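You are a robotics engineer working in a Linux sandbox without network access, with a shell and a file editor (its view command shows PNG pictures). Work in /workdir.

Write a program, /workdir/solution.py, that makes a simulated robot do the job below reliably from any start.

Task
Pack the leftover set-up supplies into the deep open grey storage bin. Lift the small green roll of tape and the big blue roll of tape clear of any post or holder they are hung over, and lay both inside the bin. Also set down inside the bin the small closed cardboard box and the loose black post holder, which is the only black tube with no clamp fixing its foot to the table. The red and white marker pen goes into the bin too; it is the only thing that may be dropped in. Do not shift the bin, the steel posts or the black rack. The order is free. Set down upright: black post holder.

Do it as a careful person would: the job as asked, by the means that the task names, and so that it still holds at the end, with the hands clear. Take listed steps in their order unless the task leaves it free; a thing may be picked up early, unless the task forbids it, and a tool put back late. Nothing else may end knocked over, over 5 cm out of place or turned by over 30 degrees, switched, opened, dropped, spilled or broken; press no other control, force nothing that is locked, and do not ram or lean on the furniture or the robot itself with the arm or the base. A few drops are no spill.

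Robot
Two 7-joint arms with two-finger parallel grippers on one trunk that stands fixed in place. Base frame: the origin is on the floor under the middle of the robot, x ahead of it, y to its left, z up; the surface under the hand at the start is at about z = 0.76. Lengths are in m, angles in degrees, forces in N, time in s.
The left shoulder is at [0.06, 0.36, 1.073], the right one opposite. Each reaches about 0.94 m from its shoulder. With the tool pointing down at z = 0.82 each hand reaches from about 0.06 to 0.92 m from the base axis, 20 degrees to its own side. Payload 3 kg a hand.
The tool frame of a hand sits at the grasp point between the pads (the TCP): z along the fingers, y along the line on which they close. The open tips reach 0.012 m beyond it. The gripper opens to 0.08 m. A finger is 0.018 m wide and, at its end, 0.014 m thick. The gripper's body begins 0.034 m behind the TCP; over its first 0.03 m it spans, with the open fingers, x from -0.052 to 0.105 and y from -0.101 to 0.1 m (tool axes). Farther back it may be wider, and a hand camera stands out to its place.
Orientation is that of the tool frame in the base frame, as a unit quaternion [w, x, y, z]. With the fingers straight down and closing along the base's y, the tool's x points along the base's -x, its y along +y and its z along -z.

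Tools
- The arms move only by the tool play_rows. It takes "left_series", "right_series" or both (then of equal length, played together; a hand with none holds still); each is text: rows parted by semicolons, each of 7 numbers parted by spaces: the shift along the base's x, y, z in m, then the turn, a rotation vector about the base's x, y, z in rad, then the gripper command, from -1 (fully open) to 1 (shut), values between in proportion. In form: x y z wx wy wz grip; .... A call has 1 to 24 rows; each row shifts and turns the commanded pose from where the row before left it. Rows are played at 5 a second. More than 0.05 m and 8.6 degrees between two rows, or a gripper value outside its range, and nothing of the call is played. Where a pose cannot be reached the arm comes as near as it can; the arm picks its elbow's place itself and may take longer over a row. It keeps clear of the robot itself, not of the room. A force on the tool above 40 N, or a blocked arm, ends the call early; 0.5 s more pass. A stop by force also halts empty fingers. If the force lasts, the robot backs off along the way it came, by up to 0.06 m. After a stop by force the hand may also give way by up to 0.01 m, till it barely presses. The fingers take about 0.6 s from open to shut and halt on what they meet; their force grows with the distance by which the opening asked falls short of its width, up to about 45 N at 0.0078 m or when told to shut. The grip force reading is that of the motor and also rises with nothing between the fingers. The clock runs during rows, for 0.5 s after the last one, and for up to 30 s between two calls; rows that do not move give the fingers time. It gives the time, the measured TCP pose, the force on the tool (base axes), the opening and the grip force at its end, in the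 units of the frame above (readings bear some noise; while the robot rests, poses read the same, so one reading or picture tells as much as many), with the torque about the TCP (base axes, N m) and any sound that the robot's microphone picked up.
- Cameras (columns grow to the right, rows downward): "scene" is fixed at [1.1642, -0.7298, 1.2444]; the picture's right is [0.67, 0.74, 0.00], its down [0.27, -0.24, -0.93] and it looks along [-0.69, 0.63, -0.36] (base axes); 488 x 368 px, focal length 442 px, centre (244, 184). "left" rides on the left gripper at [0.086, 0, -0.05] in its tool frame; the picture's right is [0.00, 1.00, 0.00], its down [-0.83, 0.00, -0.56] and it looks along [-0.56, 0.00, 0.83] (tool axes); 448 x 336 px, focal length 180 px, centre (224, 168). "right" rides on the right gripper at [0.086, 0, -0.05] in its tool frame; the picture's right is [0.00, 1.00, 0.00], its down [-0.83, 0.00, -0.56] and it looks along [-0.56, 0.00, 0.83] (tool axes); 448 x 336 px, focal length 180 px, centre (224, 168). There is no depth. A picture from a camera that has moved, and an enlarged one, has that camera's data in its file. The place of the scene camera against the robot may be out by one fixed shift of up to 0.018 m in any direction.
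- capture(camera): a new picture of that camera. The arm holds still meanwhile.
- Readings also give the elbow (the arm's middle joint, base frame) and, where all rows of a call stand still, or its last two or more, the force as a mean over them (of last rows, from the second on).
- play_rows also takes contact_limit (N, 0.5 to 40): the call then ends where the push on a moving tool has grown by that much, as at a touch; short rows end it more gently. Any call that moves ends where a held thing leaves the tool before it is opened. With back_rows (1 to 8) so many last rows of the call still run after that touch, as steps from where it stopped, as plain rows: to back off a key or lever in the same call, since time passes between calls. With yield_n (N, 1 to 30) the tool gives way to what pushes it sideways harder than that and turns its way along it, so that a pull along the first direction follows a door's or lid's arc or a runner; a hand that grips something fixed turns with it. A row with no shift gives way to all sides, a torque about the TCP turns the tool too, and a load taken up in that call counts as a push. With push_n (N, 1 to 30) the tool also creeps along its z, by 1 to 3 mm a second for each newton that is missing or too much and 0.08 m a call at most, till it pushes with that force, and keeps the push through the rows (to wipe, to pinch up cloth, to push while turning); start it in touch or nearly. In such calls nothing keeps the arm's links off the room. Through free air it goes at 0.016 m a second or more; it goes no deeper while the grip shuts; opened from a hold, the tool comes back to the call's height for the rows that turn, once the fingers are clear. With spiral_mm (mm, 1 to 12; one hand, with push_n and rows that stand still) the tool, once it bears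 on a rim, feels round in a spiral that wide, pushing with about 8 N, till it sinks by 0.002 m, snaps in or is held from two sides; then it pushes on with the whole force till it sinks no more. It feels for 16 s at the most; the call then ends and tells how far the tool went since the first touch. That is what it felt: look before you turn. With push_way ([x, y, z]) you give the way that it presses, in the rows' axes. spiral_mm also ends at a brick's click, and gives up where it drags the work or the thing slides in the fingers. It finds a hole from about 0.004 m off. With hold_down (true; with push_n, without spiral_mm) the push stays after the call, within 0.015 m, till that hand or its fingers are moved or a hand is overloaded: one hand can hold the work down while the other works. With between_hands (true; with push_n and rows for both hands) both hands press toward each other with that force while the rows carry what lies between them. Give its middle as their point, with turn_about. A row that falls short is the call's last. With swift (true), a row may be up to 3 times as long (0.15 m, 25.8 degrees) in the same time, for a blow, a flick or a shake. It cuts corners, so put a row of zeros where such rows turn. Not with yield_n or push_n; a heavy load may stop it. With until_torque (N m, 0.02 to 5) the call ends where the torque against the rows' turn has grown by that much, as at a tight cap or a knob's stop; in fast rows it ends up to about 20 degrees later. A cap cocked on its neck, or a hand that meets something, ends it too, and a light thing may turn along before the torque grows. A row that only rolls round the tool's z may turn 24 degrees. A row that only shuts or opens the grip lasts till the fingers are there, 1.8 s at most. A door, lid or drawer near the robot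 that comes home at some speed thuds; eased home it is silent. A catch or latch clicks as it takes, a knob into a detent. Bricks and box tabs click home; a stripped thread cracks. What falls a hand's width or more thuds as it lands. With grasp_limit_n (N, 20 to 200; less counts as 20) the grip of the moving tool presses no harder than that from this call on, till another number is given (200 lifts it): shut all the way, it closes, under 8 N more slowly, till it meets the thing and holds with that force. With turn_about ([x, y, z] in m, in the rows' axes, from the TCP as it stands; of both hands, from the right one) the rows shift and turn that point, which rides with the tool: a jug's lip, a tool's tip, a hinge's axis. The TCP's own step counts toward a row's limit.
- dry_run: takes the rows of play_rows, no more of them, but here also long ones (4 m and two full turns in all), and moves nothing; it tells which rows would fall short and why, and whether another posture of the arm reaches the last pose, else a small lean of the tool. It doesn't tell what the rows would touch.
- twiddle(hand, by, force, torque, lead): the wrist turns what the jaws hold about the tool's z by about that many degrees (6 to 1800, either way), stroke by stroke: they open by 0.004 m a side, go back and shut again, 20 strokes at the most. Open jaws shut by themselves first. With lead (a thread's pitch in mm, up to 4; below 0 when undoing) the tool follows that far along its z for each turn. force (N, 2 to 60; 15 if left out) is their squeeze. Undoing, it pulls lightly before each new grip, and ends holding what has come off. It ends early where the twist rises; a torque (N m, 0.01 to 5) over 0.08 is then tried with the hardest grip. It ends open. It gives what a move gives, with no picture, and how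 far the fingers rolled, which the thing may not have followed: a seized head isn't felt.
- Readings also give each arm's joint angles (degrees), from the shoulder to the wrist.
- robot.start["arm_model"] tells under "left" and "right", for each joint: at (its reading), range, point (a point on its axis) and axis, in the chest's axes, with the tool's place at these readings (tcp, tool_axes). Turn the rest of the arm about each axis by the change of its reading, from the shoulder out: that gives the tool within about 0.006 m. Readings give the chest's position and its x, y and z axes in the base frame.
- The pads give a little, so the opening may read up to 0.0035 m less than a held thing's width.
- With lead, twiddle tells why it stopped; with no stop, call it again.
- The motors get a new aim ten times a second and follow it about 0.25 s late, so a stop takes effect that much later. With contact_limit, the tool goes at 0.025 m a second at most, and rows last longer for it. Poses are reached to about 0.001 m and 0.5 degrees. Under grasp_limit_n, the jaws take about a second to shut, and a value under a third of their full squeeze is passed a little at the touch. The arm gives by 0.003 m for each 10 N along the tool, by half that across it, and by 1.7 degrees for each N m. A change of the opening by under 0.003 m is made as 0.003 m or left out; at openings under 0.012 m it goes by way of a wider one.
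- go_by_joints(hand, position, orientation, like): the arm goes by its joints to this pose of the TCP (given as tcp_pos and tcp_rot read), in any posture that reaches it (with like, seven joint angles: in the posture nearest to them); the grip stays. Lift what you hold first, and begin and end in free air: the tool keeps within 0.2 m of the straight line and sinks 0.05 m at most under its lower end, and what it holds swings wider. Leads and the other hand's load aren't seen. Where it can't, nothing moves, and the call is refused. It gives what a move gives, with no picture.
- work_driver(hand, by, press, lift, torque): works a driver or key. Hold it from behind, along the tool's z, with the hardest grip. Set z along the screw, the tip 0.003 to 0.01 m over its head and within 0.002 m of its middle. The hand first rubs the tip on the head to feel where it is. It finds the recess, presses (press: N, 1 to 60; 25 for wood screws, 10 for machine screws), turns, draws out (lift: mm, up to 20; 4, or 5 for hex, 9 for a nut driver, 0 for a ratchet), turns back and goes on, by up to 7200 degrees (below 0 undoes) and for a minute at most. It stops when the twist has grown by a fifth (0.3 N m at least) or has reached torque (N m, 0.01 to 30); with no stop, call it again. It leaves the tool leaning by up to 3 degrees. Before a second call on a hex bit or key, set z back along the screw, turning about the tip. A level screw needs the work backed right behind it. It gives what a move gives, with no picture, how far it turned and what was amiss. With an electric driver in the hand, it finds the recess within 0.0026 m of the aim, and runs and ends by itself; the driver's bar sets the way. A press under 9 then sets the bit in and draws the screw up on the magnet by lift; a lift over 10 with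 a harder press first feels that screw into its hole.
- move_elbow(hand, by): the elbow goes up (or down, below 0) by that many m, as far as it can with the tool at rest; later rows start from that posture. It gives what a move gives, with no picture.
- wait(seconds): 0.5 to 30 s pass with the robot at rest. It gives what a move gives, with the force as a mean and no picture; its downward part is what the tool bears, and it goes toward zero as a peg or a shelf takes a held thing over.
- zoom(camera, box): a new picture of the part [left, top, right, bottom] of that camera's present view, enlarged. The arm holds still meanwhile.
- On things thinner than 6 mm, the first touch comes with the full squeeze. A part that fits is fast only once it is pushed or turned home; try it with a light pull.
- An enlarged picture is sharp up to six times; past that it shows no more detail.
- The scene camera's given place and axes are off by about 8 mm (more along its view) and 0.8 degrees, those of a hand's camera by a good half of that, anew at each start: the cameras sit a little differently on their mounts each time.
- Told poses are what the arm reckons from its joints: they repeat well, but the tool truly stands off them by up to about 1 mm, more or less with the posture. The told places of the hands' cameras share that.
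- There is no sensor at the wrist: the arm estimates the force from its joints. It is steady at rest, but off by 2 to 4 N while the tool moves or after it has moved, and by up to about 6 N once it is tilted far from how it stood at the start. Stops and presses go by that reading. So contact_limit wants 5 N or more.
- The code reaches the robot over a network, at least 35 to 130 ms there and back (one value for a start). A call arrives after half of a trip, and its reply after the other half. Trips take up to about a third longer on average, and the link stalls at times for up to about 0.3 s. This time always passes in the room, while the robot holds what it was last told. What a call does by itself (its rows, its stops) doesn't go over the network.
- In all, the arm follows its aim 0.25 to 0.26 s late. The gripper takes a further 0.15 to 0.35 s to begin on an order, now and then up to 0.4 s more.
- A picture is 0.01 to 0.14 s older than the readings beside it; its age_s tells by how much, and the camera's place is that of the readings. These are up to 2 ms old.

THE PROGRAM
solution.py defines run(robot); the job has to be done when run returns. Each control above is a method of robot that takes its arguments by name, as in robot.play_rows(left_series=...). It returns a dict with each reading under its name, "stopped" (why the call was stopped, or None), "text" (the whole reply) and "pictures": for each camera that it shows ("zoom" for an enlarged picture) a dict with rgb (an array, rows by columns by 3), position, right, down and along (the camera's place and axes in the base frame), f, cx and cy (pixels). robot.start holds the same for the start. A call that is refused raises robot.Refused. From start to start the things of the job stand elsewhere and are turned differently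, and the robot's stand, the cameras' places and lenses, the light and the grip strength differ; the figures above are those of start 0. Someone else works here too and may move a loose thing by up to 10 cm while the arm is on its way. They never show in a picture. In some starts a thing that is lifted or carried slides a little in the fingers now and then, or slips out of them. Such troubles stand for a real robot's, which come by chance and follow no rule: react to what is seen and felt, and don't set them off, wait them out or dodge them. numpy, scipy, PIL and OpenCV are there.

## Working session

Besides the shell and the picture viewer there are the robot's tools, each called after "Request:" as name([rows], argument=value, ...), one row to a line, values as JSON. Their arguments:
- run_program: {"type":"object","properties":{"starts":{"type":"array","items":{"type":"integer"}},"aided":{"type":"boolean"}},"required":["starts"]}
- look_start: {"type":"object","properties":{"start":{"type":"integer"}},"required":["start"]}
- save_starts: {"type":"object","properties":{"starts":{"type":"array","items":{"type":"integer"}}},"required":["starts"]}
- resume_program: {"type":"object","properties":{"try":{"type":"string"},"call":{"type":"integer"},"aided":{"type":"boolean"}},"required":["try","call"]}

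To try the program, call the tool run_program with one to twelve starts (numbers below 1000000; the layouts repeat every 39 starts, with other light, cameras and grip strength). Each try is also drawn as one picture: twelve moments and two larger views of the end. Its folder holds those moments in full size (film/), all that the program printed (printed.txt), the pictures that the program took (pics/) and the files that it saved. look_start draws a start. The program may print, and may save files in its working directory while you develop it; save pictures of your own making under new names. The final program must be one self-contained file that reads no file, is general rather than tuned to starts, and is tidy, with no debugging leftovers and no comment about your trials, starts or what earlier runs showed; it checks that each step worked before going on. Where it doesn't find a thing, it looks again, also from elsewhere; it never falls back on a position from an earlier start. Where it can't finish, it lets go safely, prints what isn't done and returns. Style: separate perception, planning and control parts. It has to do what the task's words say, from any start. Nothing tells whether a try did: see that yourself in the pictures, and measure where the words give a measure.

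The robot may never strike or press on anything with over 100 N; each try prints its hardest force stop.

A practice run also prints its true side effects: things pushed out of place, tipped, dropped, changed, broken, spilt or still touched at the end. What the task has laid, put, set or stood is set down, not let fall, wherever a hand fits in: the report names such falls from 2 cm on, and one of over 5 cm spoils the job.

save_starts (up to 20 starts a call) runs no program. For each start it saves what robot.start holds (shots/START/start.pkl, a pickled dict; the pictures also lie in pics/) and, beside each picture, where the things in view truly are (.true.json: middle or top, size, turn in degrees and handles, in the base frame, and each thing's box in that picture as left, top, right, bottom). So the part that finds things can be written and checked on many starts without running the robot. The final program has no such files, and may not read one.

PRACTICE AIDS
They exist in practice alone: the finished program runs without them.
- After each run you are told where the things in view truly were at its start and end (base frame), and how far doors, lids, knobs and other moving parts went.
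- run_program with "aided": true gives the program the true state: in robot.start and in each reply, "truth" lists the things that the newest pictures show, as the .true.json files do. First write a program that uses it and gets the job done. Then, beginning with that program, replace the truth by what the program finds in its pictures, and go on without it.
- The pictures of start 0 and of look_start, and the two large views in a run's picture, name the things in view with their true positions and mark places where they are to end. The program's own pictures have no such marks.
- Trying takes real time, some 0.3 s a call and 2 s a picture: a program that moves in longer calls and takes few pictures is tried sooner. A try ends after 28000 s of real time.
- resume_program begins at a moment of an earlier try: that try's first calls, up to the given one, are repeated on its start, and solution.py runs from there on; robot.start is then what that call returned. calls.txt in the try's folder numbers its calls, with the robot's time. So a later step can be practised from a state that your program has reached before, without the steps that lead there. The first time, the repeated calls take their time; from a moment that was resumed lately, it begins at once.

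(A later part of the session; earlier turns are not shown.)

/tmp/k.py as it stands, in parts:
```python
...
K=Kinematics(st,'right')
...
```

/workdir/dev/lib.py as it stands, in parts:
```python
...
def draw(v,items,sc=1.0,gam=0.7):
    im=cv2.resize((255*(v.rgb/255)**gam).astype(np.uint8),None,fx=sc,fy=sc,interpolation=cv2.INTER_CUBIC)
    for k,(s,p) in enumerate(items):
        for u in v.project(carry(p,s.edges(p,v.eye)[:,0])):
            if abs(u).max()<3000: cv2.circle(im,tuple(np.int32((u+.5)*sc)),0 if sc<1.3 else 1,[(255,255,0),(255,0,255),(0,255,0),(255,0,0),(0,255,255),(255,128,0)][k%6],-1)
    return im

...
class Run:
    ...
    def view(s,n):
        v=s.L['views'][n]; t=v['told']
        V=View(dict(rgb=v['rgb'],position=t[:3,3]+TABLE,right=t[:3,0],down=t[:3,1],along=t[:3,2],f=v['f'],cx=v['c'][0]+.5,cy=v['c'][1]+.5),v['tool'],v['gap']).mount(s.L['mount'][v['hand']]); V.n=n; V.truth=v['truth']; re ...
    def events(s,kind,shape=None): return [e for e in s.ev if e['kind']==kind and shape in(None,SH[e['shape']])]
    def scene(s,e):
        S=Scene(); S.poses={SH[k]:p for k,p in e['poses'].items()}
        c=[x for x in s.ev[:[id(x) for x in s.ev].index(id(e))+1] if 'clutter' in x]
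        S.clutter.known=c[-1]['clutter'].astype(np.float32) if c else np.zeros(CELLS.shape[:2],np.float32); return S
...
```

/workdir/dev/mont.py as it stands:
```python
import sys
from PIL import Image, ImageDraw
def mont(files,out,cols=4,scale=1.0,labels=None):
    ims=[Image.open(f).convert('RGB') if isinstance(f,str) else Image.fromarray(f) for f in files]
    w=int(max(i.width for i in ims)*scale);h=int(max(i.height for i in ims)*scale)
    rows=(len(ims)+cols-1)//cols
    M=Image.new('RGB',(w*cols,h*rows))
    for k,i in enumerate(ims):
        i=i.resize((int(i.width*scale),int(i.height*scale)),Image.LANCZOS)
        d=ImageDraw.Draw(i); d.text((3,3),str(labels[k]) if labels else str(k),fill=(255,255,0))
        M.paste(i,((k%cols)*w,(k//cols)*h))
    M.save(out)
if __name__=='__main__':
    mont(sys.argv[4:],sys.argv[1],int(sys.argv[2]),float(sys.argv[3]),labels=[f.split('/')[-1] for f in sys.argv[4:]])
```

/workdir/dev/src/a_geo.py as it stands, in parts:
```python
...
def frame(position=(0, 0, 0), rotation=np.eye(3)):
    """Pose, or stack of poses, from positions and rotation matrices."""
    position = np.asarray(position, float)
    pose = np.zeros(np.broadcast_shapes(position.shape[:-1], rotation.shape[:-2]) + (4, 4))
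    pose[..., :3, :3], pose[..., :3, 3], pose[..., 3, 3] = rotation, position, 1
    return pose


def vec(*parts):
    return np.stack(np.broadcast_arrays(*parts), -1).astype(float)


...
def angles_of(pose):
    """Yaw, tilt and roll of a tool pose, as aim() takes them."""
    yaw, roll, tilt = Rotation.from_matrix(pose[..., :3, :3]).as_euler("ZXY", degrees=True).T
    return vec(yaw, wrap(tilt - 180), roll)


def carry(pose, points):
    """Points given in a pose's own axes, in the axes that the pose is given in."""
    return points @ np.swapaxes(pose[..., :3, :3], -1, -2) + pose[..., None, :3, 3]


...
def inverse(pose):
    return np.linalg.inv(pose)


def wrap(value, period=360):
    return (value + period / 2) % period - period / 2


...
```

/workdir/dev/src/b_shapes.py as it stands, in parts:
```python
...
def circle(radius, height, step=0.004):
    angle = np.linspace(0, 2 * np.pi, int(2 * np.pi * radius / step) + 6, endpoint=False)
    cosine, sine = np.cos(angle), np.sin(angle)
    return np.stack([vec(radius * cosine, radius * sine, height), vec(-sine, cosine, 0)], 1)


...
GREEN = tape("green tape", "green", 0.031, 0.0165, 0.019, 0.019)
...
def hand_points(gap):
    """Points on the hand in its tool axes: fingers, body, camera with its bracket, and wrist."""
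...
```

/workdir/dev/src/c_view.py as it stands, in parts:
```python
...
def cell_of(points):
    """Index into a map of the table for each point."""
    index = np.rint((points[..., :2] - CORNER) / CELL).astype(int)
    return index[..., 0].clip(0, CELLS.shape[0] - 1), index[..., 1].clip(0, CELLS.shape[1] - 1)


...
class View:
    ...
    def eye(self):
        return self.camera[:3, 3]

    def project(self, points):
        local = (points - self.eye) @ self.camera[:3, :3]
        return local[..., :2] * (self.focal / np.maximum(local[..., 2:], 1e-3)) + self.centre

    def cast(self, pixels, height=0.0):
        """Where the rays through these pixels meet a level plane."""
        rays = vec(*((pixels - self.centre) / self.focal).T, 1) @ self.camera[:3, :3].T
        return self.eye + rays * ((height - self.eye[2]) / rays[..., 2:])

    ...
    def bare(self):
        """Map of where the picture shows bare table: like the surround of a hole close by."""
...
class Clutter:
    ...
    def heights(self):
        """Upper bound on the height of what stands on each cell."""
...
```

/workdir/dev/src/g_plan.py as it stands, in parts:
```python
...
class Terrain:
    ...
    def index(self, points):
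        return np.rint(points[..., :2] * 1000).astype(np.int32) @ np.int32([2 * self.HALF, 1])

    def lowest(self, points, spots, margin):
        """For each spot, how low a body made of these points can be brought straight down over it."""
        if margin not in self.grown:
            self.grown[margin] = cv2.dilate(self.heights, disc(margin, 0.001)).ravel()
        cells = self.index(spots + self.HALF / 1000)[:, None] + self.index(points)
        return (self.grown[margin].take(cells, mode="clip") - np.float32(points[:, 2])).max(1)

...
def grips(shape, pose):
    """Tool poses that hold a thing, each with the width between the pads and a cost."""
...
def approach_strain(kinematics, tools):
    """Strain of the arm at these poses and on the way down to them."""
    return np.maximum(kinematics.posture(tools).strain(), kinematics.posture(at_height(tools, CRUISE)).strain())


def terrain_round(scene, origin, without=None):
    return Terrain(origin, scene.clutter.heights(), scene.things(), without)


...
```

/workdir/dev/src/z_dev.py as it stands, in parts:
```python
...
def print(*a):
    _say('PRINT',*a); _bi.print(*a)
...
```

```bash
cd /workdir/dev && cat src/i_job.py src/z_dev.py lib.py
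```

```text
# ======================================================================================
# Control: the job
# ======================================================================================

SURVEY = {"left": [(0.48, 0.24, 0, 10), (0.5, 0.04, 0, 28), (0.66, 0.06, -80, 25), (0.68, 0.26, -160, 25),
                   (0.64, 0.46, -80, 12), (0.48, 0.46, -10, 28)],
          "right": [(0.48, -0.06, 0, 10), (0.66, -0.08, 80, 25), (0.76, -0.26, 160, 20), (0.66, -0.3, 90, 32),
                    (0.6, -0.28, 10, 28)]}
SQUEEZE = {BOX: 25}


class Job:
    def __init__(self, robot):
        self.robot, self.scene = robot, Scene()
        self.arms = {hand: Arm(robot, hand) for hand in SIDE}
        self.kinematics = {hand: arm.kinematics for hand, arm in self.arms.items()}

    def use(self, hand):
        """The arm to work with, once the other one is out of its way."""
        for other, arm in self.arms.items():
            if other != hand:
                arm.park()
        return self.arms[hand]

    def survey(self):
        views = {hand: [arm.view(self.robot.start)] for hand, arm in self.arms.items()}
        if self.arms["left"].pose[1, 3] < 0.15:
            self.arms["left"].park()
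        for hand in SIDE:
            arm = self.use(hand)
            for x, y, yaw, tilt in SURVEY[hand]:
                arm.travel(frame((x, y, 0.28), aim(yaw, tilt)))
                views[hand].append(arm.view())
            arm.mounting = calibrate(views[hand])
            self.kinematics["right"].set_table_edge(table_edge(views["left"]))
        self.scene.survey(views["left"] + views["right"])

    def look_round(self, point, count=3, hand=None):
        arm = self.use(hand or ("left" if point[1] > -0.02 else "right"))
        tools, views = plan_views(arm.kinematics, point, count), []
        if len(tools) and abs(arm.kinematics.posture(arm.pose).roll - arm.kinematics.posture(tools[-1]).roll) < 90:
            tools = tools[::-1]
        for tool in tools:
            arm.travel(tool)
            views.append(arm.view())
        return views

    def inspect(self, shape):
        point = self.scene.poses[shape][:3, 3]
        views = self.look_round(point)
        if not self.scene.update(shape, views, point):
            raise Setback("it is not where it was")
        for view in views:
            self.scene.clutter.add(view, self.scene.things())

    def pack(self, shape):
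        for _ in range(3):
            try:
                self.inspect(shape)
                pick = plan_pick(self.scene, shape, self.kinematics)
                if pick.hand is None:
                    print(shape.name, "no grip")
                    return
                arm = self.use(pick.hand)
                held = self.pick_up(arm, shape, pick)
                self.deliver(arm, shape, held)
                return
            except Setback as reason:
                print(f"{shape.name}: {reason}")
                if shape not in self.scene.poses:
                    return

    def pick_up(self, arm, shape, pick):
        scene = self.scene
        arm.open(opening_for(pick.width))
        arm.travel(at_height(pick.tool, CRUISE))
        arm.move(shifted(pick.tool, 0.08 * UP))
        found = scene.confirm(shape, [arm.view()])
        shift = (found.pose - scene.poses[shape])[:3, 3]
        if found.match < GOOD_MATCH[shape] or norm(shift) > 0.005:
            raise Setback("it has been moved")
        tool = shifted(pick.tool, shift * (0.5, 0.5, 0))
        if not (arm.feel(tool) and arm.move(tool)):
            raise Setback("the hand met something on its way down")
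        arm.shut(SQUEEZE.get(shape, 200))
        if abs(arm.gap - pick.width) > 0.005:
            arm.open(opening_for(pick.width))
            raise Setback("the fingers did not close on it")
        unhook = 0.003 * unit((scene.poses[POST] - scene.poses[shape])[:3, 3] * (1, 1, 0)) if scene.hung(shape) else 0
        held = inverse(tool) @ scene.poses.pop(shape)
        arm.move(shifted(arm.pose, unhook + 0.006 * UP), 0.002)
        arm.rise()
        return held

    def deliver(self, arm, shape, held):
        scene = self.scene
        terrain = terrain_round(scene, scene.poses[BIN])
        held = in_hand(shape, arm.view(), held).pose
        for _ in range(4):
            if arm.gap < 0.005:
                raise Setback("it slipped out")
            place = plan_place(Placing(shape, arm.pose @ held, arm.pose, arm.gap), terrain, arm.kinematics)
            if place.tool is None:
                raise Setback("no place")
            arm.travel(at_height(place.tool, CRUISE))
            arm.move(at_height(place.tool, 0.14 - carry(frame(rotation=place.tool[:3, :3]) @ held, shape.corners)[:, 2].min()))
            seen = in_hand(shape, arm.view(), held).pose
            slid = norm(carry(seen, shape.corners) - carry(held, shape.corners)).max()
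            held = seen
            if slid < 0.003:
                break
        arm.feel(place.tool)
        arm.open(arm.gap + RELEASE)
        arm.rise()
        views = self.look_round(place.rest[:3, 3] * (0.5, 0.5, 0) + scene.poses[BIN][:3, 3] / 2, 2, arm.hand)
        scene.settled(shape, views, place.rest)

    def run(self):
        self.survey()
        point = self.scene.poses[BIN][:3, 3]
        self.scene.update(BIN, self.look_round(point), point)
        for shape in SUPPLIES:
            self.pack(shape)
        for arm in self.arms.values():
            arm.park()
        for shape in SUPPLIES:
            if not self.scene.packed(shape):
                print("Not done:", shape.name)


def run(robot):
    Job(robot).run()


# ---- dev logging ----
import pickle as _pk, time as _tm, traceback as _tb, builtins as _bi
_NAMES={'parts bin':BIN,'masking tape':BLUE,'insulating tape':GREEN,'short screw box':BOX,'tall post holder':HOLDER,'marker pen':MARKER}
_LOG=[]; _TRUE={}; _LINES=[]; _VIEWS=[]; _NOW=[0,0]
def _say(*a):
    _LINES.append('[%3d %3.0fs %3.0fc] '%(_NOW[1],_NOW[0],_tm.process_time())+' '.join(str(x) for x in a))
def print(*a):
    _say('PRINT',*a); _bi.print(*a)
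class _Spy:
    def __init__(s,r): s.r=r; s.start=r.start; s.Refused=r.Refused
    def __getattr__(s,n):
        def call(**k):
            _NOW[1]+=1
            try: o=getattr(s.r,n)(**k)
            except s.Refused as e: _say('REFUSED',n,e); raise
            _NOW[0]=o.get('time_s',_NOW[0])
            for t in o.get('truth') or []:
                if 'centre' in t and t['name'] in _NAMES: _TRUE[_NAMES[t['name']].name]=t
            if o.get('stopped'): _say('STOP',n,o['stopped'][:110],o.get('left_force' if 'left_series' in k or k.get('hand')=='left' else 'right_force'))
            for w in ('leant','thud','sound'):
                if w in o.get('text',''): i=o['text'].index(w); _say('TEXT',o['text'][max(0,i-20):i+60].replace('\n',' '))
            return o
        return call
def _r(x,n=1): return np.round(np.asarray(x,float),n).tolist()
def _err(shape,pose):
    t=_TRUE.get(shape.name)
    if t is None: return ''
    c=carry(pose,np.array([[0.0055,0,0] if shape is HOLDER else [0,0,0.0625] if shape is BIN else [0,0,0]]))[0]+TABLE
    y=wrap(heading(pose[:3,2 if shape is MARKER else 0])-t['yaw']-90*(shape is HOLDER),180 if shape is BOX else 360)
    return 'err %s %s tilt %.0f/%s'%(_r((c-t['centre'])*1000),'' if shape in(BLUE,GREEN) else 'yaw %.1f'%y,90-slant(pose[:3,2]) if shape is MARKER else slant(pose[:3,2]),t['tilt'])
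def _wrap(owner,name,after):
    f=owner[name] if isinstance(owner,dict) else getattr(owner,name)
    def g(*a,**k):
        o=f(*a,**k); after(o,*a,**k); return o
    owner.__setitem__(name,g) if isinstance(owner,dict) else setattr(owner,name,g)
def _view(v,arm,reply=None):
    v.n=len(_VIEWS); _VIEWS.append(dict(hand=arm.hand,rgb=v.rgb.astype(np.uint8),told=v.told,f=v.focal,c=v.centre,tool=v.tool,gap=v.gap,truth=dict(_TRUE),call=_NOW[1]))
_wrap(Arm,'view',_view)
def _ev(kind,shape,views,**k): _LOG.append(dict(kind=kind,shape=shape.name,views=[v.n for v in views],poses={s.name:p for s,p in _JOB[0].scene.poses.items()},**k))
_wrap(Scene,'survey',lambda o,sc,views:[_say('survey',s.name,_err(s,p)) for s,p in sc.poses.items() if s is not POST])
_wrap(Finder,'search',lambda o,f,s,*a:_say('   search',s.name,'%.2f'%o.match,_r(o.pose[:3,3],3),_err(s,o.pose)))
_wrap(Scene,'confirm',lambda o,sc,s,views:(_say('   confirm',s.name,[v.n for v in views],'%.2f'%o.match,_err(s,o.pose)),_ev('confirm',s,views,found=o.pose,match=o.match)))
_wrap(Scene,'settled',lambda o,sc,s,views,*a:(_say('   settled',s.name,[v.n for v in views],o,_r((inverse(sc.poses[BIN])@sc.poses[s])[:3,3],3) if s in sc.poses else None,_err(s,sc.poses[s]) if s in sc.poses else ''),_ev('settled',s,views,args=a)))
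_G=globals()
_wrap(_G,'in_hand',lambda o,s,v,held:(_say('   in_hand',s.name,v.n,'%.2f'%o.match,'moved',_r((o.pose-held)[:3,3]*1000),_r(np.degrees(Rotation.from_matrix(o.pose[:3,:3]@held[:3,:3].T).as_rotvec()),0),'gap',v.gap,_err(s,v.tool@o.pose)),_ev('in_hand',s,[v],held=held,found=o.pose,match=o.match)))
_wrap(_G,'plan_pick',lambda o,sc,s,arms:(_say('PICK',s.name,o.hand,'%.1f'%o.cost,*(() if o.hand is None else (_r(o.tool[:3,3],3),_r(angles_of(o.tool),0)))),_ev('pick',s,[],clutter=sc.clutter.heights().astype(np.float16))))
def _feel(o,arm,goal):
    B=inverse(_JOB[0].scene.poses[BIN]); _say('   feel',o,'off',_r((arm.pose-goal)[:3,3]*1000),'bin',_r((B@goal)[:3,3],3),_r(angles_of(B@goal),0),'F',arm.reading[arm.hand+'_force'],'gap',arm.gap)
_wrap(Arm,'feel',_feel)
_wrap(Arm,'shut',lambda o,arm,f:_say('   shut',arm.gap,arm.reading[arm.hand+'_gripper_force']))
_JOB=[]
def run(robot):
    _JOB.append(Job(_Spy(robot)))
    try: _JOB[0].run()
    except Exception: _say(_tb.format_exc()); _bi.print('CRASH',_tb.format_exc()[-400:])
    _say('end')
    open('log.txt','w').write('\n'.join(_LINES)+'\n')
    _pk.dump(dict(views=_VIEWS,events=_LOG,mount={h:a.mounting for h,a in _JOB[0].arms.items()},start={k:v for k,v in robot.start.items() if k not in('pictures','truth')}),open('log.pkl','wb'))
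import sys,pickle,glob,time,os
sys.path.insert(0,'/workdir/dev')
for f in sorted(glob.glob('/workdir/dev/src/[a-i]_*.py')): exec(compile(open(f).read(),f,'exec'))
from mont import mont
def survey(d,cal=True):
    L,T=pickle.load(open(d+'/log.pkl','rb')); V={h:[View(p,t,g) for hh,p,g,t in L if hh==h] for h in SIDE}
    if cal:
        cf=d+'/cal.pkl'
        if not os.path.exists(cf): pickle.dump({h:calibrate(V[h]) for h in V},open(cf,'wb'))
        c=pickle.load(open(cf,'rb'))
        for h in V:
            for v in V[h]: v.mount(c[h])
    return V,T
SURV=[d for d in sorted(glob.glob('/workdir/runs/01[13]_*')) if os.path.exists(d+'/log.pkl')]
NAMES={'parts bin':BIN,'masking tape':BLUE,'insulating tape':GREEN,'short screw box':BOX,'tall post holder':HOLDER,'marker pen':MARKER}
def tpose(n,t):
    c=np.array(t['centre'])-TABLE; y=t['yaw']; s=NAMES[n]
    if s is BIN: return frame((*c[:2],0),turned(y))
    if s is HOLDER: return frame(c-turned(y+90)@[0.0055,0,0],turned(y+90))
    if s is MARKER: return frame(c,turned(y,0,90))
    if s is GREEN: return frame(c,turned(0,-t['tilt']))
    return frame(c,turned(y))
AREA=(CELLS[...,0]>0.38)&(CELLS[...,0]<0.92)&(abs(CELLS[...,1])<0.68)
def perr(s,p,tp):
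    d=(p-tp)[:3,3]*1000; ax=2 if s in(MARKER,GREEN,BLUE) else 0
    a=wrap(heading(p[:3,ax])-heading(tp[:3,ax]),180 if s is BOX else 360) if s not in(GREEN,BLUE) else np.degrees(np.arccos(min(1,abs(p[:3,2]@tp[:3,2]))))
    return np.r_[d,a]
def draw(v,items,sc=1.0,gam=0.7):
    im=cv2.resize((255*(v.rgb/255)**gam).astype(np.uint8),None,fx=sc,fy=sc,interpolation=cv2.INTER_CUBIC)
    for k,(s,p) in enumerate(items):
        for u in v.project(carry(p,s.edges(p,v.eye)[:,0])):
            if abs(u).max()<3000: cv2.circle(im,tuple(np.int32((u+.5)*sc)),0 if sc<1.3 else 1,[(255,255,0),(255,0,255),(0,255,0),(255,0,0),(0,255,255),(255,128,0)][k%6],-1)
    return im

def hmap(H,x0=0.3,x1=1.0,y0=-0.75,y1=0.75,top=0.2):
    i0,j0=cell_of(np.array([x0,y0])); i1,j1=cell_of(np.array([x1,y1]))
    im=cv2.applyColorMap(np.uint8(np.clip(H[i0:i1,j0:j1]/top,0,1)*255),cv2.COLORMAP_TURBO)[...,::-1].copy(); im[H[i0:i1,j0:j1]==0]=0
    return im[::-1,::-1].copy()
SH={s.name:s for s in (*NAMES.values(),POST)}
class Run:
    def __init__(s,d):
        d=d if d.startswith('/') else glob.glob('/workdir/runs/'+d)[-1]
        s.d=d; s.L=pickle.load(open(d+'/log.pkl','rb')); s.ev=s.L['events']; s.K={h:Kinematics(s.L['start'],h) for h in SIDE}
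    def view(s,n):
        v=s.L['views'][n]; t=v['told']
        V=View(dict(rgb=v['rgb'],position=t[:3,3]+TABLE,right=t[:3,0],down=t[:3,1],along=t[:3,2],f=v['f'],cx=v['c'][0]+.5,cy=v['c'][1]+.5),v['tool'],v['gap']).mount(s.L['mount'][v['hand']]); V.n=n; V.truth=v['truth']; return V
    def events(s,kind,shape=None): return [e for e in s.ev if e['kind']==kind and shape in(None,SH[e['shape']])]
    def scene(s,e):
        S=Scene(); S.poses={SH[k]:p for k,p in e['poses'].items()}
        c=[x for x in s.ev[:[id(x) for x in s.ev].index(id(e))+1] if 'clutter' in x]
        S.clutter.known=c[-1]['clutter'].astype(np.float32) if c else np.zeros(CELLS.shape[:2],np.float32); return S
def crop(v,items,c,half,sc=3):
    im=draw(v,items,sc); x,y=np.int32((v.project(c[None])[0]+.5)*sc); h=int(half*sc); im=np.pad(im,((h,h),(h,h),(0,0))); x,y=np.clip(x,0,im.shape[1]-2*h),np.clip(y,0,im.shape[0]-2*h); return im[y:y+2*h,x:x+2*h]
```

```bash
cd /workdir/dev; cat r1.py q2.py mont.py; ls ../runs | tail -30; cut -c1-190 ../runs/014_start10/log.txt
```

```text
from lib import *
ims=[]
for d in ('014_start10','014_start16'):
    R=Run(d); e=R.events('pick',GREEN)[0]; S=R.scene(e); p=S.poses[GREEN]
    T=terrain_round(S,frame(p[:3,3]*(1,1,0))); H=T.heights[300:600,300:600]
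    im=cv2.applyColorMap(np.uint8(np.clip(H/0.2,0,1)*255),cv2.COLORMAP_TURBO)[...,::-1].copy(); im[H==0]=0; ims.append(cv2.resize(im[::-1,::-1],(336,336)))
    for n in R.events('confirm',GREEN)[0]['views']:
        v=R.view(n); im=draw(v,[]); rows,cols=np.indices(im.shape[:2]); b=v.bare[cell_of(v.cast(vec(cols.ravel(),rows.ravel())))].reshape(rows.shape); im[b,1]=im[b,1]*0.6; ims.append(im[:,56:392])
R=Run('014_start10')
for e in R.events('in_hand',BOX)[:2]+R.events('in_hand',HOLDER)[:1]:
    v=R.view(e['views'][0]); s=SH[e['shape']]; p=v.tool@e['found']; ims.append(cv2.resize(crop(v,[(s,p)],p[:3,3],110 if s is BOX else 60),(336,336),interpolation=cv2.INTER_AREA))
e=R.events('confirm',HOLDER)[1]; v=R.view(e['views'][0]); ims.append(cv2.resize(crop(v,[(HOLDER,e['found'])],e['found'][:3,3],40,5),(336,336)))
mont(ims,'v/a.png',4,1.1)
from lib import *
st=pickle.load(open('/workdir/shots/0/start.pkl','rb')); K={h:Kinematics(st,h) for h in SIDE}
print(len(hand_points(0.03)))
Z=np.zeros(CELLS.shape[:2],np.float32); O=frame((0.55,-0.05,0),turned(0))
things=[(BIN,O)]
start={GREEN:frame((0.7,0.3,0.024),turned(0,-21)),HOLDER:frame((0.55,0.2,0.035)),BLUE:frame((0.55,0.2,0.0125)),BOX:frame((0.55,-0.3,0.025)),MARKER:frame((0.55,0.3,0.0088),turned(0,0,90))}
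for s,p in start.items():
    T=Terrain(O,Z,things); tools,w,c=grips(s,p); w=np.broadcast_to(w,c.shape); seen={}
    for tool,wi,ci in zip(tools,w,c):
        if not np.isfinite(ci): continue
        held=inverse(tool)@p; key=tuple(np.r_[held[:3,3]*500,abs(held[:3,2])*30].round())
        if key in seen or (s is MARKER and len(seen)>5): continue
        t0=time.time(); P=Placing(s,p,tool,wi); k=K['right' if s is BOX else 'left']; pl=P.best(P.in_bin(T),k); c0=pl.cost; pl=P.refined(T,pl,k); seen[key]=pl
        if pl.tool is not None: print(s.name,'grip',held[:3,3].round(3),P.level.round(),'cost %.2f>%.2f+%.2f'%(c0,pl.cost,ci),'tool',(inverse(O)@pl.tool)[:3,3].round(3),angles_of(inverse(O)@pl.tool).round(),'rest',(inverse(O)@pl.rest)[:3,3].round(3),'fall %.3f'%pl.fall,'%.1fs'%(time.time()-t0))
        pl.cost+=ci
    things.append((s,min(seen.values(),key=lambda p:p.cost).rest))
import sys
from PIL import Image, ImageDraw
def mont(files,out,cols=4,scale=1.0,labels=None):
    ims=[Image.open(f).convert('RGB') if isinstance(f,str) else Image.fromarray(f) for f in files]
    w=int(max(i.width for i in ims)*scale);h=int(max(i.height for i in ims)*scale)
    rows=(len(ims)+cols-1)//cols
    M=Image.new('RGB',(w*cols,h*rows))
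    for k,i in enumerate(ims):
        i=i.resize((int(i.width*scale),int(i.height*scale)),Image.LANCZOS)
        d=ImageDraw.Draw(i); d.text((3,3),str(labels[k]) if labels else str(k),fill=(255,255,0))
        M.paste(i,((k%cols)*w,(k//cols)*h))
    M.save(out)
if __name__=='__main__':
    mont(sys.argv[4:],sys.argv[1],int(sys.argv[2]),float(sys.argv[3]),labels=[f.split('/')[-1] for f in sys.argv[4:]])
008_start20
009_start0
010_start59
011_start39
011_start40
011_start41
011_start42
011_start43
011_start44
011_start55
011_start59
011_start64
011_start67
011_start72
011_start77
012_start64
013_start16
013_start19
013_start20
013_start22
013_start25
013_start29
013_start3
013_start31
013_start33
013_start34
013_start38
013_start4
014_start10
014_start16
[ 27  35s  12c]    search bin 1.37 [0.578, -0.106, 0.0] err [0.1, 0.7, 0.5] yaw -0.1 tilt 0/0
[ 27  35s  21c]    search green tape 1.00 [0.76, 0.386, 0.024] err [0.0, 0.6, 0.0]  tilt 20/21
[ 27  35s  25c]    search post holder 1.12 [0.61, 0.201, 0.035] err [0.5, -0.3, 0.0] yaw -9.5 tilt 0/0
[ 27  35s  26c]    search blue tape 1.28 [0.62, 0.183, 0.012] err [0.2, 0.1, 0.5]  tilt 0/0
[ 27  35s  26c]    search box 1.17 [0.634, -0.309, 0.025] err [0.2, 0.2, 0.0] yaw 0.2 tilt 0/0
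[ 27  35s  30c]    search marker pen 1.15 [0.584, 0.494, 0.009] err [-0.2, 1.8, -0.2] yaw 0.3 tilt 0/0
[ 27  35s  31c] survey bin err [0.1, 0.7, 0.5] yaw -0.1 tilt 0/0
[ 27  35s  31c] survey green tape err [0.0, 0.6, 0.0]  tilt 20/21
[ 27  35s  31c] survey post holder err [0.5, -0.3, 0.0] yaw -9.5 tilt 0/0
[ 27  35s  31c] survey blue tape err [0.2, 0.1, 0.5]  tilt 0/0
[ 27  35s  31c] survey box err [0.2, 0.2, 0.0] yaw 0.2 tilt 0/0
[ 27  35s  31c] survey marker pen err [-0.2, 1.8, -0.2] yaw 0.3 tilt 0/0
[ 36  76s  32c]    confirm bin [13, 14, 15] 1.33 err [0.4, -0.1, 0.5] yaw -0.2 tilt 0/0
[ 49  97s  33c]    confirm green tape [16, 17, 18] 1.12 err [0.5, 0.5, -0.2]  tilt 21/21
[ 49  97s  33c] PICK green tape None inf
[ 49  97s  33c] PRINT green tape no grip
[ 57 111s  35c]    confirm post holder [19, 20, 21] 1.01 err [0.9, -0.4, 0.0] yaw -11.2 tilt 0/0
[ 57 111s  36c] PICK post holder left 1.3 [0.611, 0.201, 0.061] [-11.0, 20.0, 0.0]
[ 62 120s  36c]    confirm post holder [22] 1.09 err [0.7, -0.0, 0.0] yaw -6.9 tilt 0/0
[ 63 125s  36c]    feel True off [0.2, -0.8, 0.6] bin [0.12, 0.285, 0.061] [-28.0, 20.0, 0.0] F [-1.6, -2.9, 0.8] gap 0.044
[ 65 127s  36c]    shut 0.0258 42.9
[ 68 131s  37c]    in_hand post holder 23 1.08 moved [-1.6, 0.4, 0.4] [-1.0, 1.0, 2.0] gap 0.026 err [1.4, -0.8, -2.2] yaw -12.0 tilt 0/0
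[ 72 137s  37c]    in_hand post holder 24 1.18 moved [-0.2, -0.6, 1.2] [0.0, -0.0, -1.0] gap 0.026 err [-2.0, 0.9, -2.5] yaw -10.7 tilt 0/1
[ 74 145s  37c]    feel True off [-0.5, 0.6, 1.0] bin [0.05, -0.071, 0.066] [176.0, 19.0, 0.0] F [-1.1, -1.5, 0.1] gap 0.026
[ 82 157s  39c]    settled post holder [25, 26] 1.0200582300479115 [0.05, -0.071, 0.039] err [1.7, -0.4, -0.4] yaw -12.7 tilt 3/0
[ 90 169s  39c]    confirm blue tape [27, 28, 29] 1.42 err [0.5, 0.0, 0.5]  tilt 0/0
[ 90 169s  45c] PICK blue tape left 1.7 [0.621, 0.23, 0.024] [-0.0, 14.0, 0.0]
[ 95 184s  45c]    confirm blue tape [30] 1.40 err [0.6, 0.2, 0.5]  tilt 0/0
[ 96 188s  45c]    feel True off [-0.3, 0.2, 0.8] bin [0.138, 0.311, 0.025] [-17.0, 14.0, 0.0] F [-2.0, -2.1, 0.0] gap 0.038
[ 98 191s  45c]    shut 0.0186 43.2
[101 195s  46c]    in_hand blue tape 31 1.34 moved [0.6, 0.8, -0.2] [0.0, -0.0, -2.0] gap 0.0186 err [0.7, -0.3, 0.1]  tilt 0/0
[105 201s  47c]    in_hand blue tape 32 1.39 moved [1.6, 0.1, 0.1] [-0.0, 0.0, -0.0] gap 0.0186 err [1.2, 1.0, 0.7]  tilt 14/13
[107 208s  47c]    feel True off [0.3, -0.0, -0.8] bin [0.02, -0.016, 0.05] [-165.0, 6.0, 11.0] F [-2.8, -1.4, 1.0] gap 0.0186
[115 222s  48c]    settled blue tape [33, 34] 1.3891802614483975 [0.009, 0.024, 0.017] err [0.5, 0.8, 0.8]  tilt 0/0
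[128 241s  49c]    confirm box [35, 36, 37] 1.24 err [-0.1, 0.1, 0.0] yaw -0.4 tilt 0/0
[128 241s  54c] PICK box right 4.2 [0.634, -0.309, 0.044] [110.0, 4.0, 0.0]
[132 250s  54c]    confirm box [38] 1.04 err [-0.2, 0.4, 0.0] yaw -0.4 tilt 0/0
[133 254s  54c]    feel True off [-0.0, 0.5, 1.6] bin [-0.005, -0.209, 0.044] [93.0, 4.0, 0.0] F [0.7, 0.5, 0.7] gap 0.08
[135 259s  54c]    shut 0.0003 0.1
[136 260s  54c] PRINT box: the fingers did not close on it
[145 273s  55c]    confirm box [39, 40, 41] 0.06 err [84.9, 28.3, 0.0] yaw -2.5 tilt 0/0
[145 273s  57c]    search box 1.18 [0.548, -0.338, 0.025] err [0.0, 0.3, 0.0] yaw 0.5 tilt 0/0
[145 273s  62c] PICK box right 16.8 [0.548, -0.338, 0.044] [112.0, 14.0, 0.0]
[151 290s  62c]    confirm box [42] 0.96 err [0.2, -0.4, 0.0] yaw -0.2 tilt 0/0
[152 294s  62c]    feel True off [0.1, 0.6, 0.1] bin [-0.096, -0.212, 0.044] [95.0, 14.0, 0.0] F [0.8, 1.1, 0.8] gap 0.08
[154 297s  62c]    shut 0.059 23.7
[157 301s  62c]    in_hand box 43 0.93 moved [-2.6, 0.2, 5.8] [-0.0, -1.0, -0.0] gap 0.059 err [-0.5, 1.5, -6.3] yaw 0.6 tilt 1/0
[161 306s  63c]    in_hand box 44 1.03 moved [1.1, -1.0, -1.8] [0.0, -0.0, 1.0] gap 0.059 err [1.7, -0.3, -4.6] yaw -0.8 tilt 2/3
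[165 310s  63c]    in_hand box 45 0.97 moved [-0.8, 0.6, 0.5] [-2.0, -0.0, -1.0] gap 0.059 err [2.1, -0.1, -5.0] yaw 0.3 tilt 2/4
[166 315s  63c]    feel True off [0.4, 0.0, 0.1] bin [-0.023, -0.067, 0.088] [-0.0, 17.0, -2.0] F [0.4, 0.2, -0.2] gap 0.059
[173 324s  64c]    settled box [46, 47] 1.0406513722500499 [-0.025, -0.068, 0.027] err [0.3, -0.9, -2.0] yaw 0.9 tilt 1/0
[186 344s  65c]    confirm marker pen [48, 49, 50] 1.16 err [0.2, 1.5, -0.2] yaw 0.3 tilt 0/0
[186 344s  66c] PICK marker pen left 2.9 [0.584, 0.494, 0.014] [8.0, -0.0, 0.0]
[191 353s  66c]    confirm marker pen [51] 1.09 err [0.3, 2.3, -0.2] yaw 0.3 tilt 0/0
[192 358s  66c]    feel True off [-0.3, 1.2, 0.1] bin [0.18, 0.574, 0.014] [-9.0, -0.0, 0.0] F [-2.3, -3.3, 0.5] gap 0.0366
[194 360s  66c]    shut 0.0157 43.2
[197 364s  67c]    in_hand marker pen 52 1.11 moved [0.3, 0.9, -0.9] [-2.0, 0.0, 1.0] gap 0.0157 err [-0.2, 2.1, 1.1] yaw 0.1 tilt 0/0
[202 371s  67c]    in_hand marker pen 53 0.89 moved [1.9, 0.1, 1.3] [1.0, 1.0, -0.0] gap 0.0157 err [2.0, 1.5, -0.4] yaw 0.2 tilt 1/0
[206 377s  68c]    in_hand marker pen 54 0.92 moved [-0.6, 0.3, -0.1] [-1.0, 0.0, -0.0] gap 0.0157 err [1.9, 1.6, -0.7] yaw -0.3 tilt 0/1
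[207 380s  68c]    feel True off [0.2, 0.4, 0.1] bin [-0.0, 0.036, 0.094] [-85.0, -1.0, 0.0] F [-2.9, -3.3, 0.1] gap 0.0157
[215 393s  69c]    settled marker pen [55, 56] 1.0662014460745133 [0.001, 0.041, 0.038] err [1.2, 1.0, 0.3] yaw 0.4 tilt 0/0
[218 400s  69c] PRINT Not done: green tape
[218 400s  69c] end
```

View /workdir/start0/pics/000_scene.png

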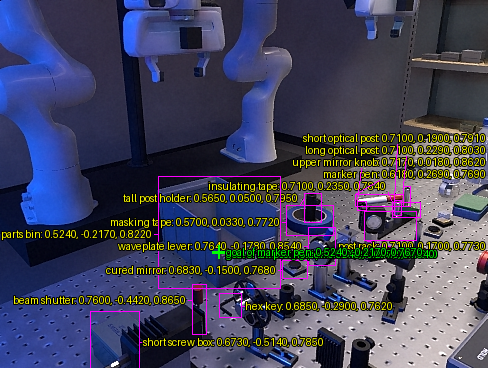

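```bash
cd /workdir/dev && cat > r2.py <<'E'
from lib import *
for d in ('014_start10','014_start16'):
    R=Run(d); e=R.events('pick',GREEN)[0]; S=R.scene(e); p=S.poses[GREEN]
    o=frame(p[:3,3]*(1,1,0)); ev,ot=terrain_round(S,o),terrain_round(S,o,GREEN)
    tools,w,c=grips(GREEN,p)
    st={h:approach_strain(k,tools) for h,k in R.K.items()}
    for i,t in enumerate(tools):
        a=angles_of(t)
        pts=carry(inverse(o)@t,hand_points(0.08))
        out=[]
        for T,m in ((ev,0.002),(ot,0.004)):
            T.lowest(pts,np.zeros((1,2)),m)
            cells=T.index(np.zeros((1,2))+T.HALF/1000)[:,None]+T.index(pts)
            pen=(T.grown[m].take(cells,mode='clip')-pts[:,2])[0]; k=pen.argmax()
            out.append('%.4f at %s tool %s'%(pen[k],pts[k].round(3),hand_points(0.08)[k].round(3)))
        if abs(wrap(a[0]-90,180))<20: print(a.round(),'%.1f'%st['left'][i],*out)
E
python r2.py
```

```text
[89. 37.  0.] 0.0 0.0803 at [0.088 0.118 0.121] tool [-0.04  -0.086 -0.14 ] 0.0832 at [0.084 0.116 0.118] tool [-0.04  -0.082 -0.136]
[89. 29.  0.] 0.0 0.0171 at [0.057 0.008 0.024] tool [-0.009 -0.056  0.005] 0.0171 at [0.04  0.009 0.024] tool [-0.009 -0.04   0.005]
[89. 45.  0.] 0.0 0.1050 at [0.077 0.121 0.096] tool [-0.04  -0.074 -0.129] 0.1102 at [0.084 0.116 0.091] tool [-0.04  -0.082 -0.122]
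[89. 21.  0.] 0.0 0.0183 at [ 0.006 -0.001  0.071] tool [ 0.018 -0.006 -0.034] 0.0228 at [0.054 0.007 0.019] tool [-0.009 -0.054  0.012]
[103.  36.   5.] 0.0 0.0965 at [0.063 0.125 0.1  ] tool [-0.04  -0.082 -0.122] 0.1087 at [0.085 0.117 0.093] tool [-0.033 -0.102 -0.11 ]
[103.  28.   5.] 0.0 0.0722 at [0.07  0.124 0.129] tool [-0.04  -0.086 -0.14 ] 0.0722 at [0.07  0.124 0.129] tool [-0.04  -0.086 -0.14 ]
[103.  44.   5.] 0.0 0.1269 at [0.083 0.119 0.075] tool [-0.032 -0.102 -0.102] 0.1293 at [0.083 0.116 0.072] tool [-0.031 -0.102 -0.098]
[103.  20.   5.] 0.1 0.0269 at [0.042 0.018 0.015] tool [-0.009 -0.046  0.012] 0.0271 at [0.044 0.018 0.014] tool [-0.009 -0.048  0.012]
[-105.   -4.    5.] 0.0 0.0214 at [-0.004 -0.008  0.068] tool [-0.015  0.002 -0.034] 0.0223 at [-0.001  0.005  0.067] tool [-0.002  0.002 -0.034]
[-105.  -12.    5.] 0.0 0.0200 at [-0.003 -0.003  0.069] tool [-0.015  0.002 -0.034] 0.0207 at [0.006 0.001 0.069] tool [-0.008  0.009 -0.034]
[-105.    4.    5.] 0.0 0.0234 at [-0.005 -0.012  0.066] tool [-0.015  0.002 -0.034] 0.0236 at [-0.011 -0.004  0.066] tool [-0.008 -0.006 -0.034]
[-105.  -20.    5.] 0.0 0.0194 at [-0.002  0.002  0.07 ] tool [-0.015  0.002 -0.034] 0.0194 at [-0.002  0.002  0.07 ] tool [-0.015  0.002 -0.034]
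[-91.  -5.   0.] 0.0 0.0218 at [-0.006 -0.001  0.068] tool [-0.008 -0.006 -0.034] 0.0224 at [0.002 0.005 0.067] tool [-0.002  0.002 -0.034]
[-91. -13.   0.] 0.0 0.0200 at [ 0.002 -0.003  0.07 ] tool [-0.015  0.002 -0.034] 0.0221 at [0.04  0.009 0.019] tool [0.009 0.04  0.012]
[-91.   3.   0.] 0.0 0.0232 at [ 0.002 -0.013  0.066] tool [-0.015  0.002 -0.034] 0.0232 at [ 0.002 -0.013  0.066] tool [-0.015  0.002 -0.034]
[-91. -21.   0.] 0.0 0.0194 at [0.002 0.002 0.07 ] tool [-0.015  0.002 -0.034] 0.0228 at [0.054 0.007 0.019] tool [0.009 0.054 0.012]
[-77.  -4.  -5.] 0.0 0.0244 at [0.037 0.017 0.017] tool [0.006 0.04  0.012] 0.0253 at [0.052 0.014 0.016] tool [0.    0.054 0.012]
[-77. -12.  -5.] 0.0 0.0260 at [0.04  0.019 0.016] tool [0.009 0.044 0.012] 0.0262 at [0.042 0.02  0.015] tool [0.009 0.046 0.012]
[-77.   4.  -5.] 0.0 0.0245 at [0.042 0.011 0.017] tool [-0.003  0.044  0.012] 0.0257 at [0.053 0.01  0.016] tool [-0.006  0.054  0.012]
[-77. -20.  -5.] 0.0 0.0269 at [0.042 0.018 0.015] tool [0.009 0.046 0.012] 0.0271 at [0.044 0.018 0.014] tool [0.009 0.048 0.012]
[75. 36. -5.] 0.0 0.0257 at [0.056 0.13  0.171] tool [-0.031 -0.033 -0.19 ] 0.0307 at [0.056 0.13  0.171] tool [-0.031 -0.033 -0.19 ]
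[75. 28. -5.] 0.0 0.0176 at [0.002 0.003 0.072] tool [ 0.018 -0.006 -0.034] 0.0176 at [0.002 0.003 0.072] tool [ 0.018 -0.006 -0.034]
[75. 44. -5.] 0.0 0.0707 at [0.055 0.13  0.126] tool [-0.035 -0.028 -0.16 ] 0.0889 at [0.102 0.107 0.113] tool [-0.04  -0.078 -0.14 ]
[75. 20. -5.] 0.0 0.0180 at [ 0.001 -0.002  0.072] tool [ 0.018 -0.006 -0.034] 0.0180 at [ 0.001 -0.002  0.072] tool [ 0.018 -0.006 -0.034]
[90. 37.  0.] 0.8 0.1253 at [0.102 0.071 0.076] tool [-0.028 -0.102 -0.075] 0.1280 at [0.102 0.068 0.073] tool [-0.028 -0.102 -0.071]
[90. 29. -0.] 0.6 0.1069 at [0.102 0.072 0.095] tool [-0.03  -0.102 -0.087] 0.1131 at [0.102 0.067 0.088] tool [-0.029 -0.102 -0.079]
[90. 45.  0.] inf 0.1375 at [0.102 0.073 0.064] tool [-0.028 -0.102 -0.071] 0.1422 at [0.102 0.067 0.059] tool [-0.027 -0.102 -0.063]
[90. 21.  0.] 0.4 0.0808 at [0.102 0.072 0.121] tool [-0.032 -0.102 -0.106] 0.0876 at [0.102 0.068 0.114] tool [-0.031 -0.102 -0.098]
[104.  37.   5.] 0.3 0.1343 at [0.087 0.094 0.067] tool [-0.028 -0.102 -0.075] 0.1371 at [0.087 0.091 0.064] tool [-0.028 -0.102 -0.071]
[104.  29.   5.] 0.3 0.1191 at [0.089 0.093 0.082] tool [-0.029 -0.102 -0.083] 0.1223 at [0.089 0.09  0.079] tool [-0.029 -0.102 -0.079]
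[104.  45.   5.] 0.5 0.1489 at [0.086 0.093 0.053] tool [-0.027 -0.102 -0.067] 0.1512 at [0.086 0.09  0.05 ] tool [-0.027 -0.102 -0.063]
[104.  21.   5.] 0.6 0.0969 at [0.091 0.092 0.105] tool [-0.031 -0.102 -0.098] 0.1003 at [0.091 0.09  0.101] tool [-0.031 -0.102 -0.094]
[-104.   -5.    5.] 0.0 0.0206 at [-0.004 -0.007  0.069] tool [-0.015  0.002 -0.034] 0.0206 at [-0.004 -0.007  0.069] tool [-0.015  0.002 -0.034]
[-104.  -13.    5.] 0.0 0.0194 at [-0.003 -0.002  0.07 ] tool [-0.015  0.002 -0.034] 0.0201 at [0.006 0.002 0.069] tool [-0.008  0.009 -0.034]
[-104.    3.    5.] 0.0 0.0226 at [-0.005 -0.012  0.067] tool [-0.015  0.002 -0.034] 0.0226 at [-0.005 -0.012  0.067] tool [-0.015  0.002 -0.034]
[-104.  -21.    5.] 0.4 0.0169 at [-0.007 -0.002  0.073] tool [-0.021 -0.002 -0.034] 0.0188 at [-0.002  0.003  0.071] tool [-0.015  0.002 -0.034]
[-90.  -5.   0.] 0.1 0.0305 at [0.05  0.011 0.021] tool [0.009 0.05  0.012] 0.0305 at [0.048 0.011 0.021] tool [0.009 0.048 0.012]
[-90. -13.   0.] 0.2 0.0265 at [0.054 0.009 0.02 ] tool [0.009 0.054 0.012] 0.0315 at [0.05  0.009 0.02 ] tool [0.009 0.05  0.012]
[-90.   3.   0.] 0.0 0.0295 at [0.054 0.01  0.022] tool [0.006 0.054 0.012] 0.0295 at [0.054 0.01  0.022] tool [0.006 0.054 0.012]
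[-90. -21.   0.] 0.4 0.0808 at [0.102 0.072 0.121] tool [ 0.032  0.102 -0.106] 0.0876 at [0.102 0.068 0.114] tool [ 0.031  0.102 -0.098]
[-76.  -5.  -5.] 0.7 0.0371 at [0.051 0.025 0.019] tool [0.009 0.055 0.008] 0.0610 at [0.099 0.071 0.13 ] tool [ 0.033  0.102 -0.11 ]
[-76. -13.  -5.] 0.5 0.0471 at [0.096 0.081 0.124] tool [ 0.029  0.102 -0.11 ] 0.0778 at [0.095 0.085 0.124] tool [ 0.033  0.102 -0.11 ]
[-76.   3.  -5.] 0.8 0.0394 at [0.05  0.023 0.017] tool [0.006 0.054 0.012] 0.0394 at [0.05  0.023 0.017] tool [0.006 0.054 0.012]
[-76. -21.  -5.] 0.4 0.0969 at [0.091 0.092 0.105] tool [ 0.031  0.102 -0.098] 0.1003 at [0.091 0.09  0.101] tool [ 0.031  0.102 -0.094]
[76. 37. -5.] inf 0.1033 at [0.104 0.072 0.098] tool [-0.04 -0.09 -0.1 ] 0.1033 at [0.104 0.072 0.098] tool [-0.04 -0.09 -0.1 ]
[76. 29. -5.] 0.9 0.0566 at [0.099 0.084 0.145] tool [-0.04  -0.086 -0.14 ] 0.0783 at [0.107 0.061 0.123] tool [-0.033 -0.098 -0.11 ]
[76. 45. -5.] inf 0.1166 at [0.107 0.078 0.085] tool [-0.04 -0.09 -0.1 ] 0.1173 at [0.1   0.08  0.084] tool [-0.04  -0.082 -0.1  ]
[76. 21. -5.] 0.4 0.0173 at [ 0.001 -0.001  0.072] tool [ 0.018 -0.006 -0.034] 0.0173 at [ 0.001 -0.001  0.072] tool [ 0.018 -0.006 -0.034]
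```

```bash
cd /workdir/dev && cat > r3.py <<'E'
from lib import *
ims=[]
for d in ('014_start10','014_start16'):
    R=Run(d); e=R.events('pick',GREEN)[0]; S=R.scene(e); p=S.poses[GREEN]; print(p[:3,3])
    T=terrain_round(S,frame(p[:3,3]*(1,1,0))); H=T.heights[250:650,250:650]
    im=cv2.applyColorMap(np.uint8(np.clip(H/0.2,0,1)*255),cv2.COLORMAP_TURBO)[...,::-1].copy(); im[H==0]=0; ims.append(cv2.resize(im[::-1,::-1],(336,336)))
    for n in R.events('confirm',GREEN)[0]['views']:
        v=R.view(n); im=draw(v,[]); rows,cols=np.indices(im.shape[:2]); b=v.bare[cell_of(v.cast(vec(cols.ravel(),rows.ravel())))].reshape(rows.shape); im[b,1]=im[b,1]*0.75; 
        for q in ((0.088,0.118,0),(0.102,0.071,0)):
            cv2.circle(im,tuple(np.int32(v.project((p[:3,3]*(1,1,0)+q)[None])[0])),3,(255,255,0),-1)
        ims.append(im); print(v.eye.round(3),angles_of(v.tool).round())
mont(ims,'v/a.png',4,1.0)
E
python r3.py
```

```text
[0.7604629  0.38546328 0.02379079]
[0.785 0.254 0.314] [100.  18.  -0.]
[0.626 0.386 0.315] [-0. 18. -0.]
[0.887 0.434 0.314] [-160.   18.    0.]
[0.81142751 0.43519902 0.02444248]
[0.79  0.3   0.308] [80. 18.  0.]
[0.708 0.521 0.309] [-40.  18.  -0.]
[0.94  0.481 0.309] [-160.   18.    0.]
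```

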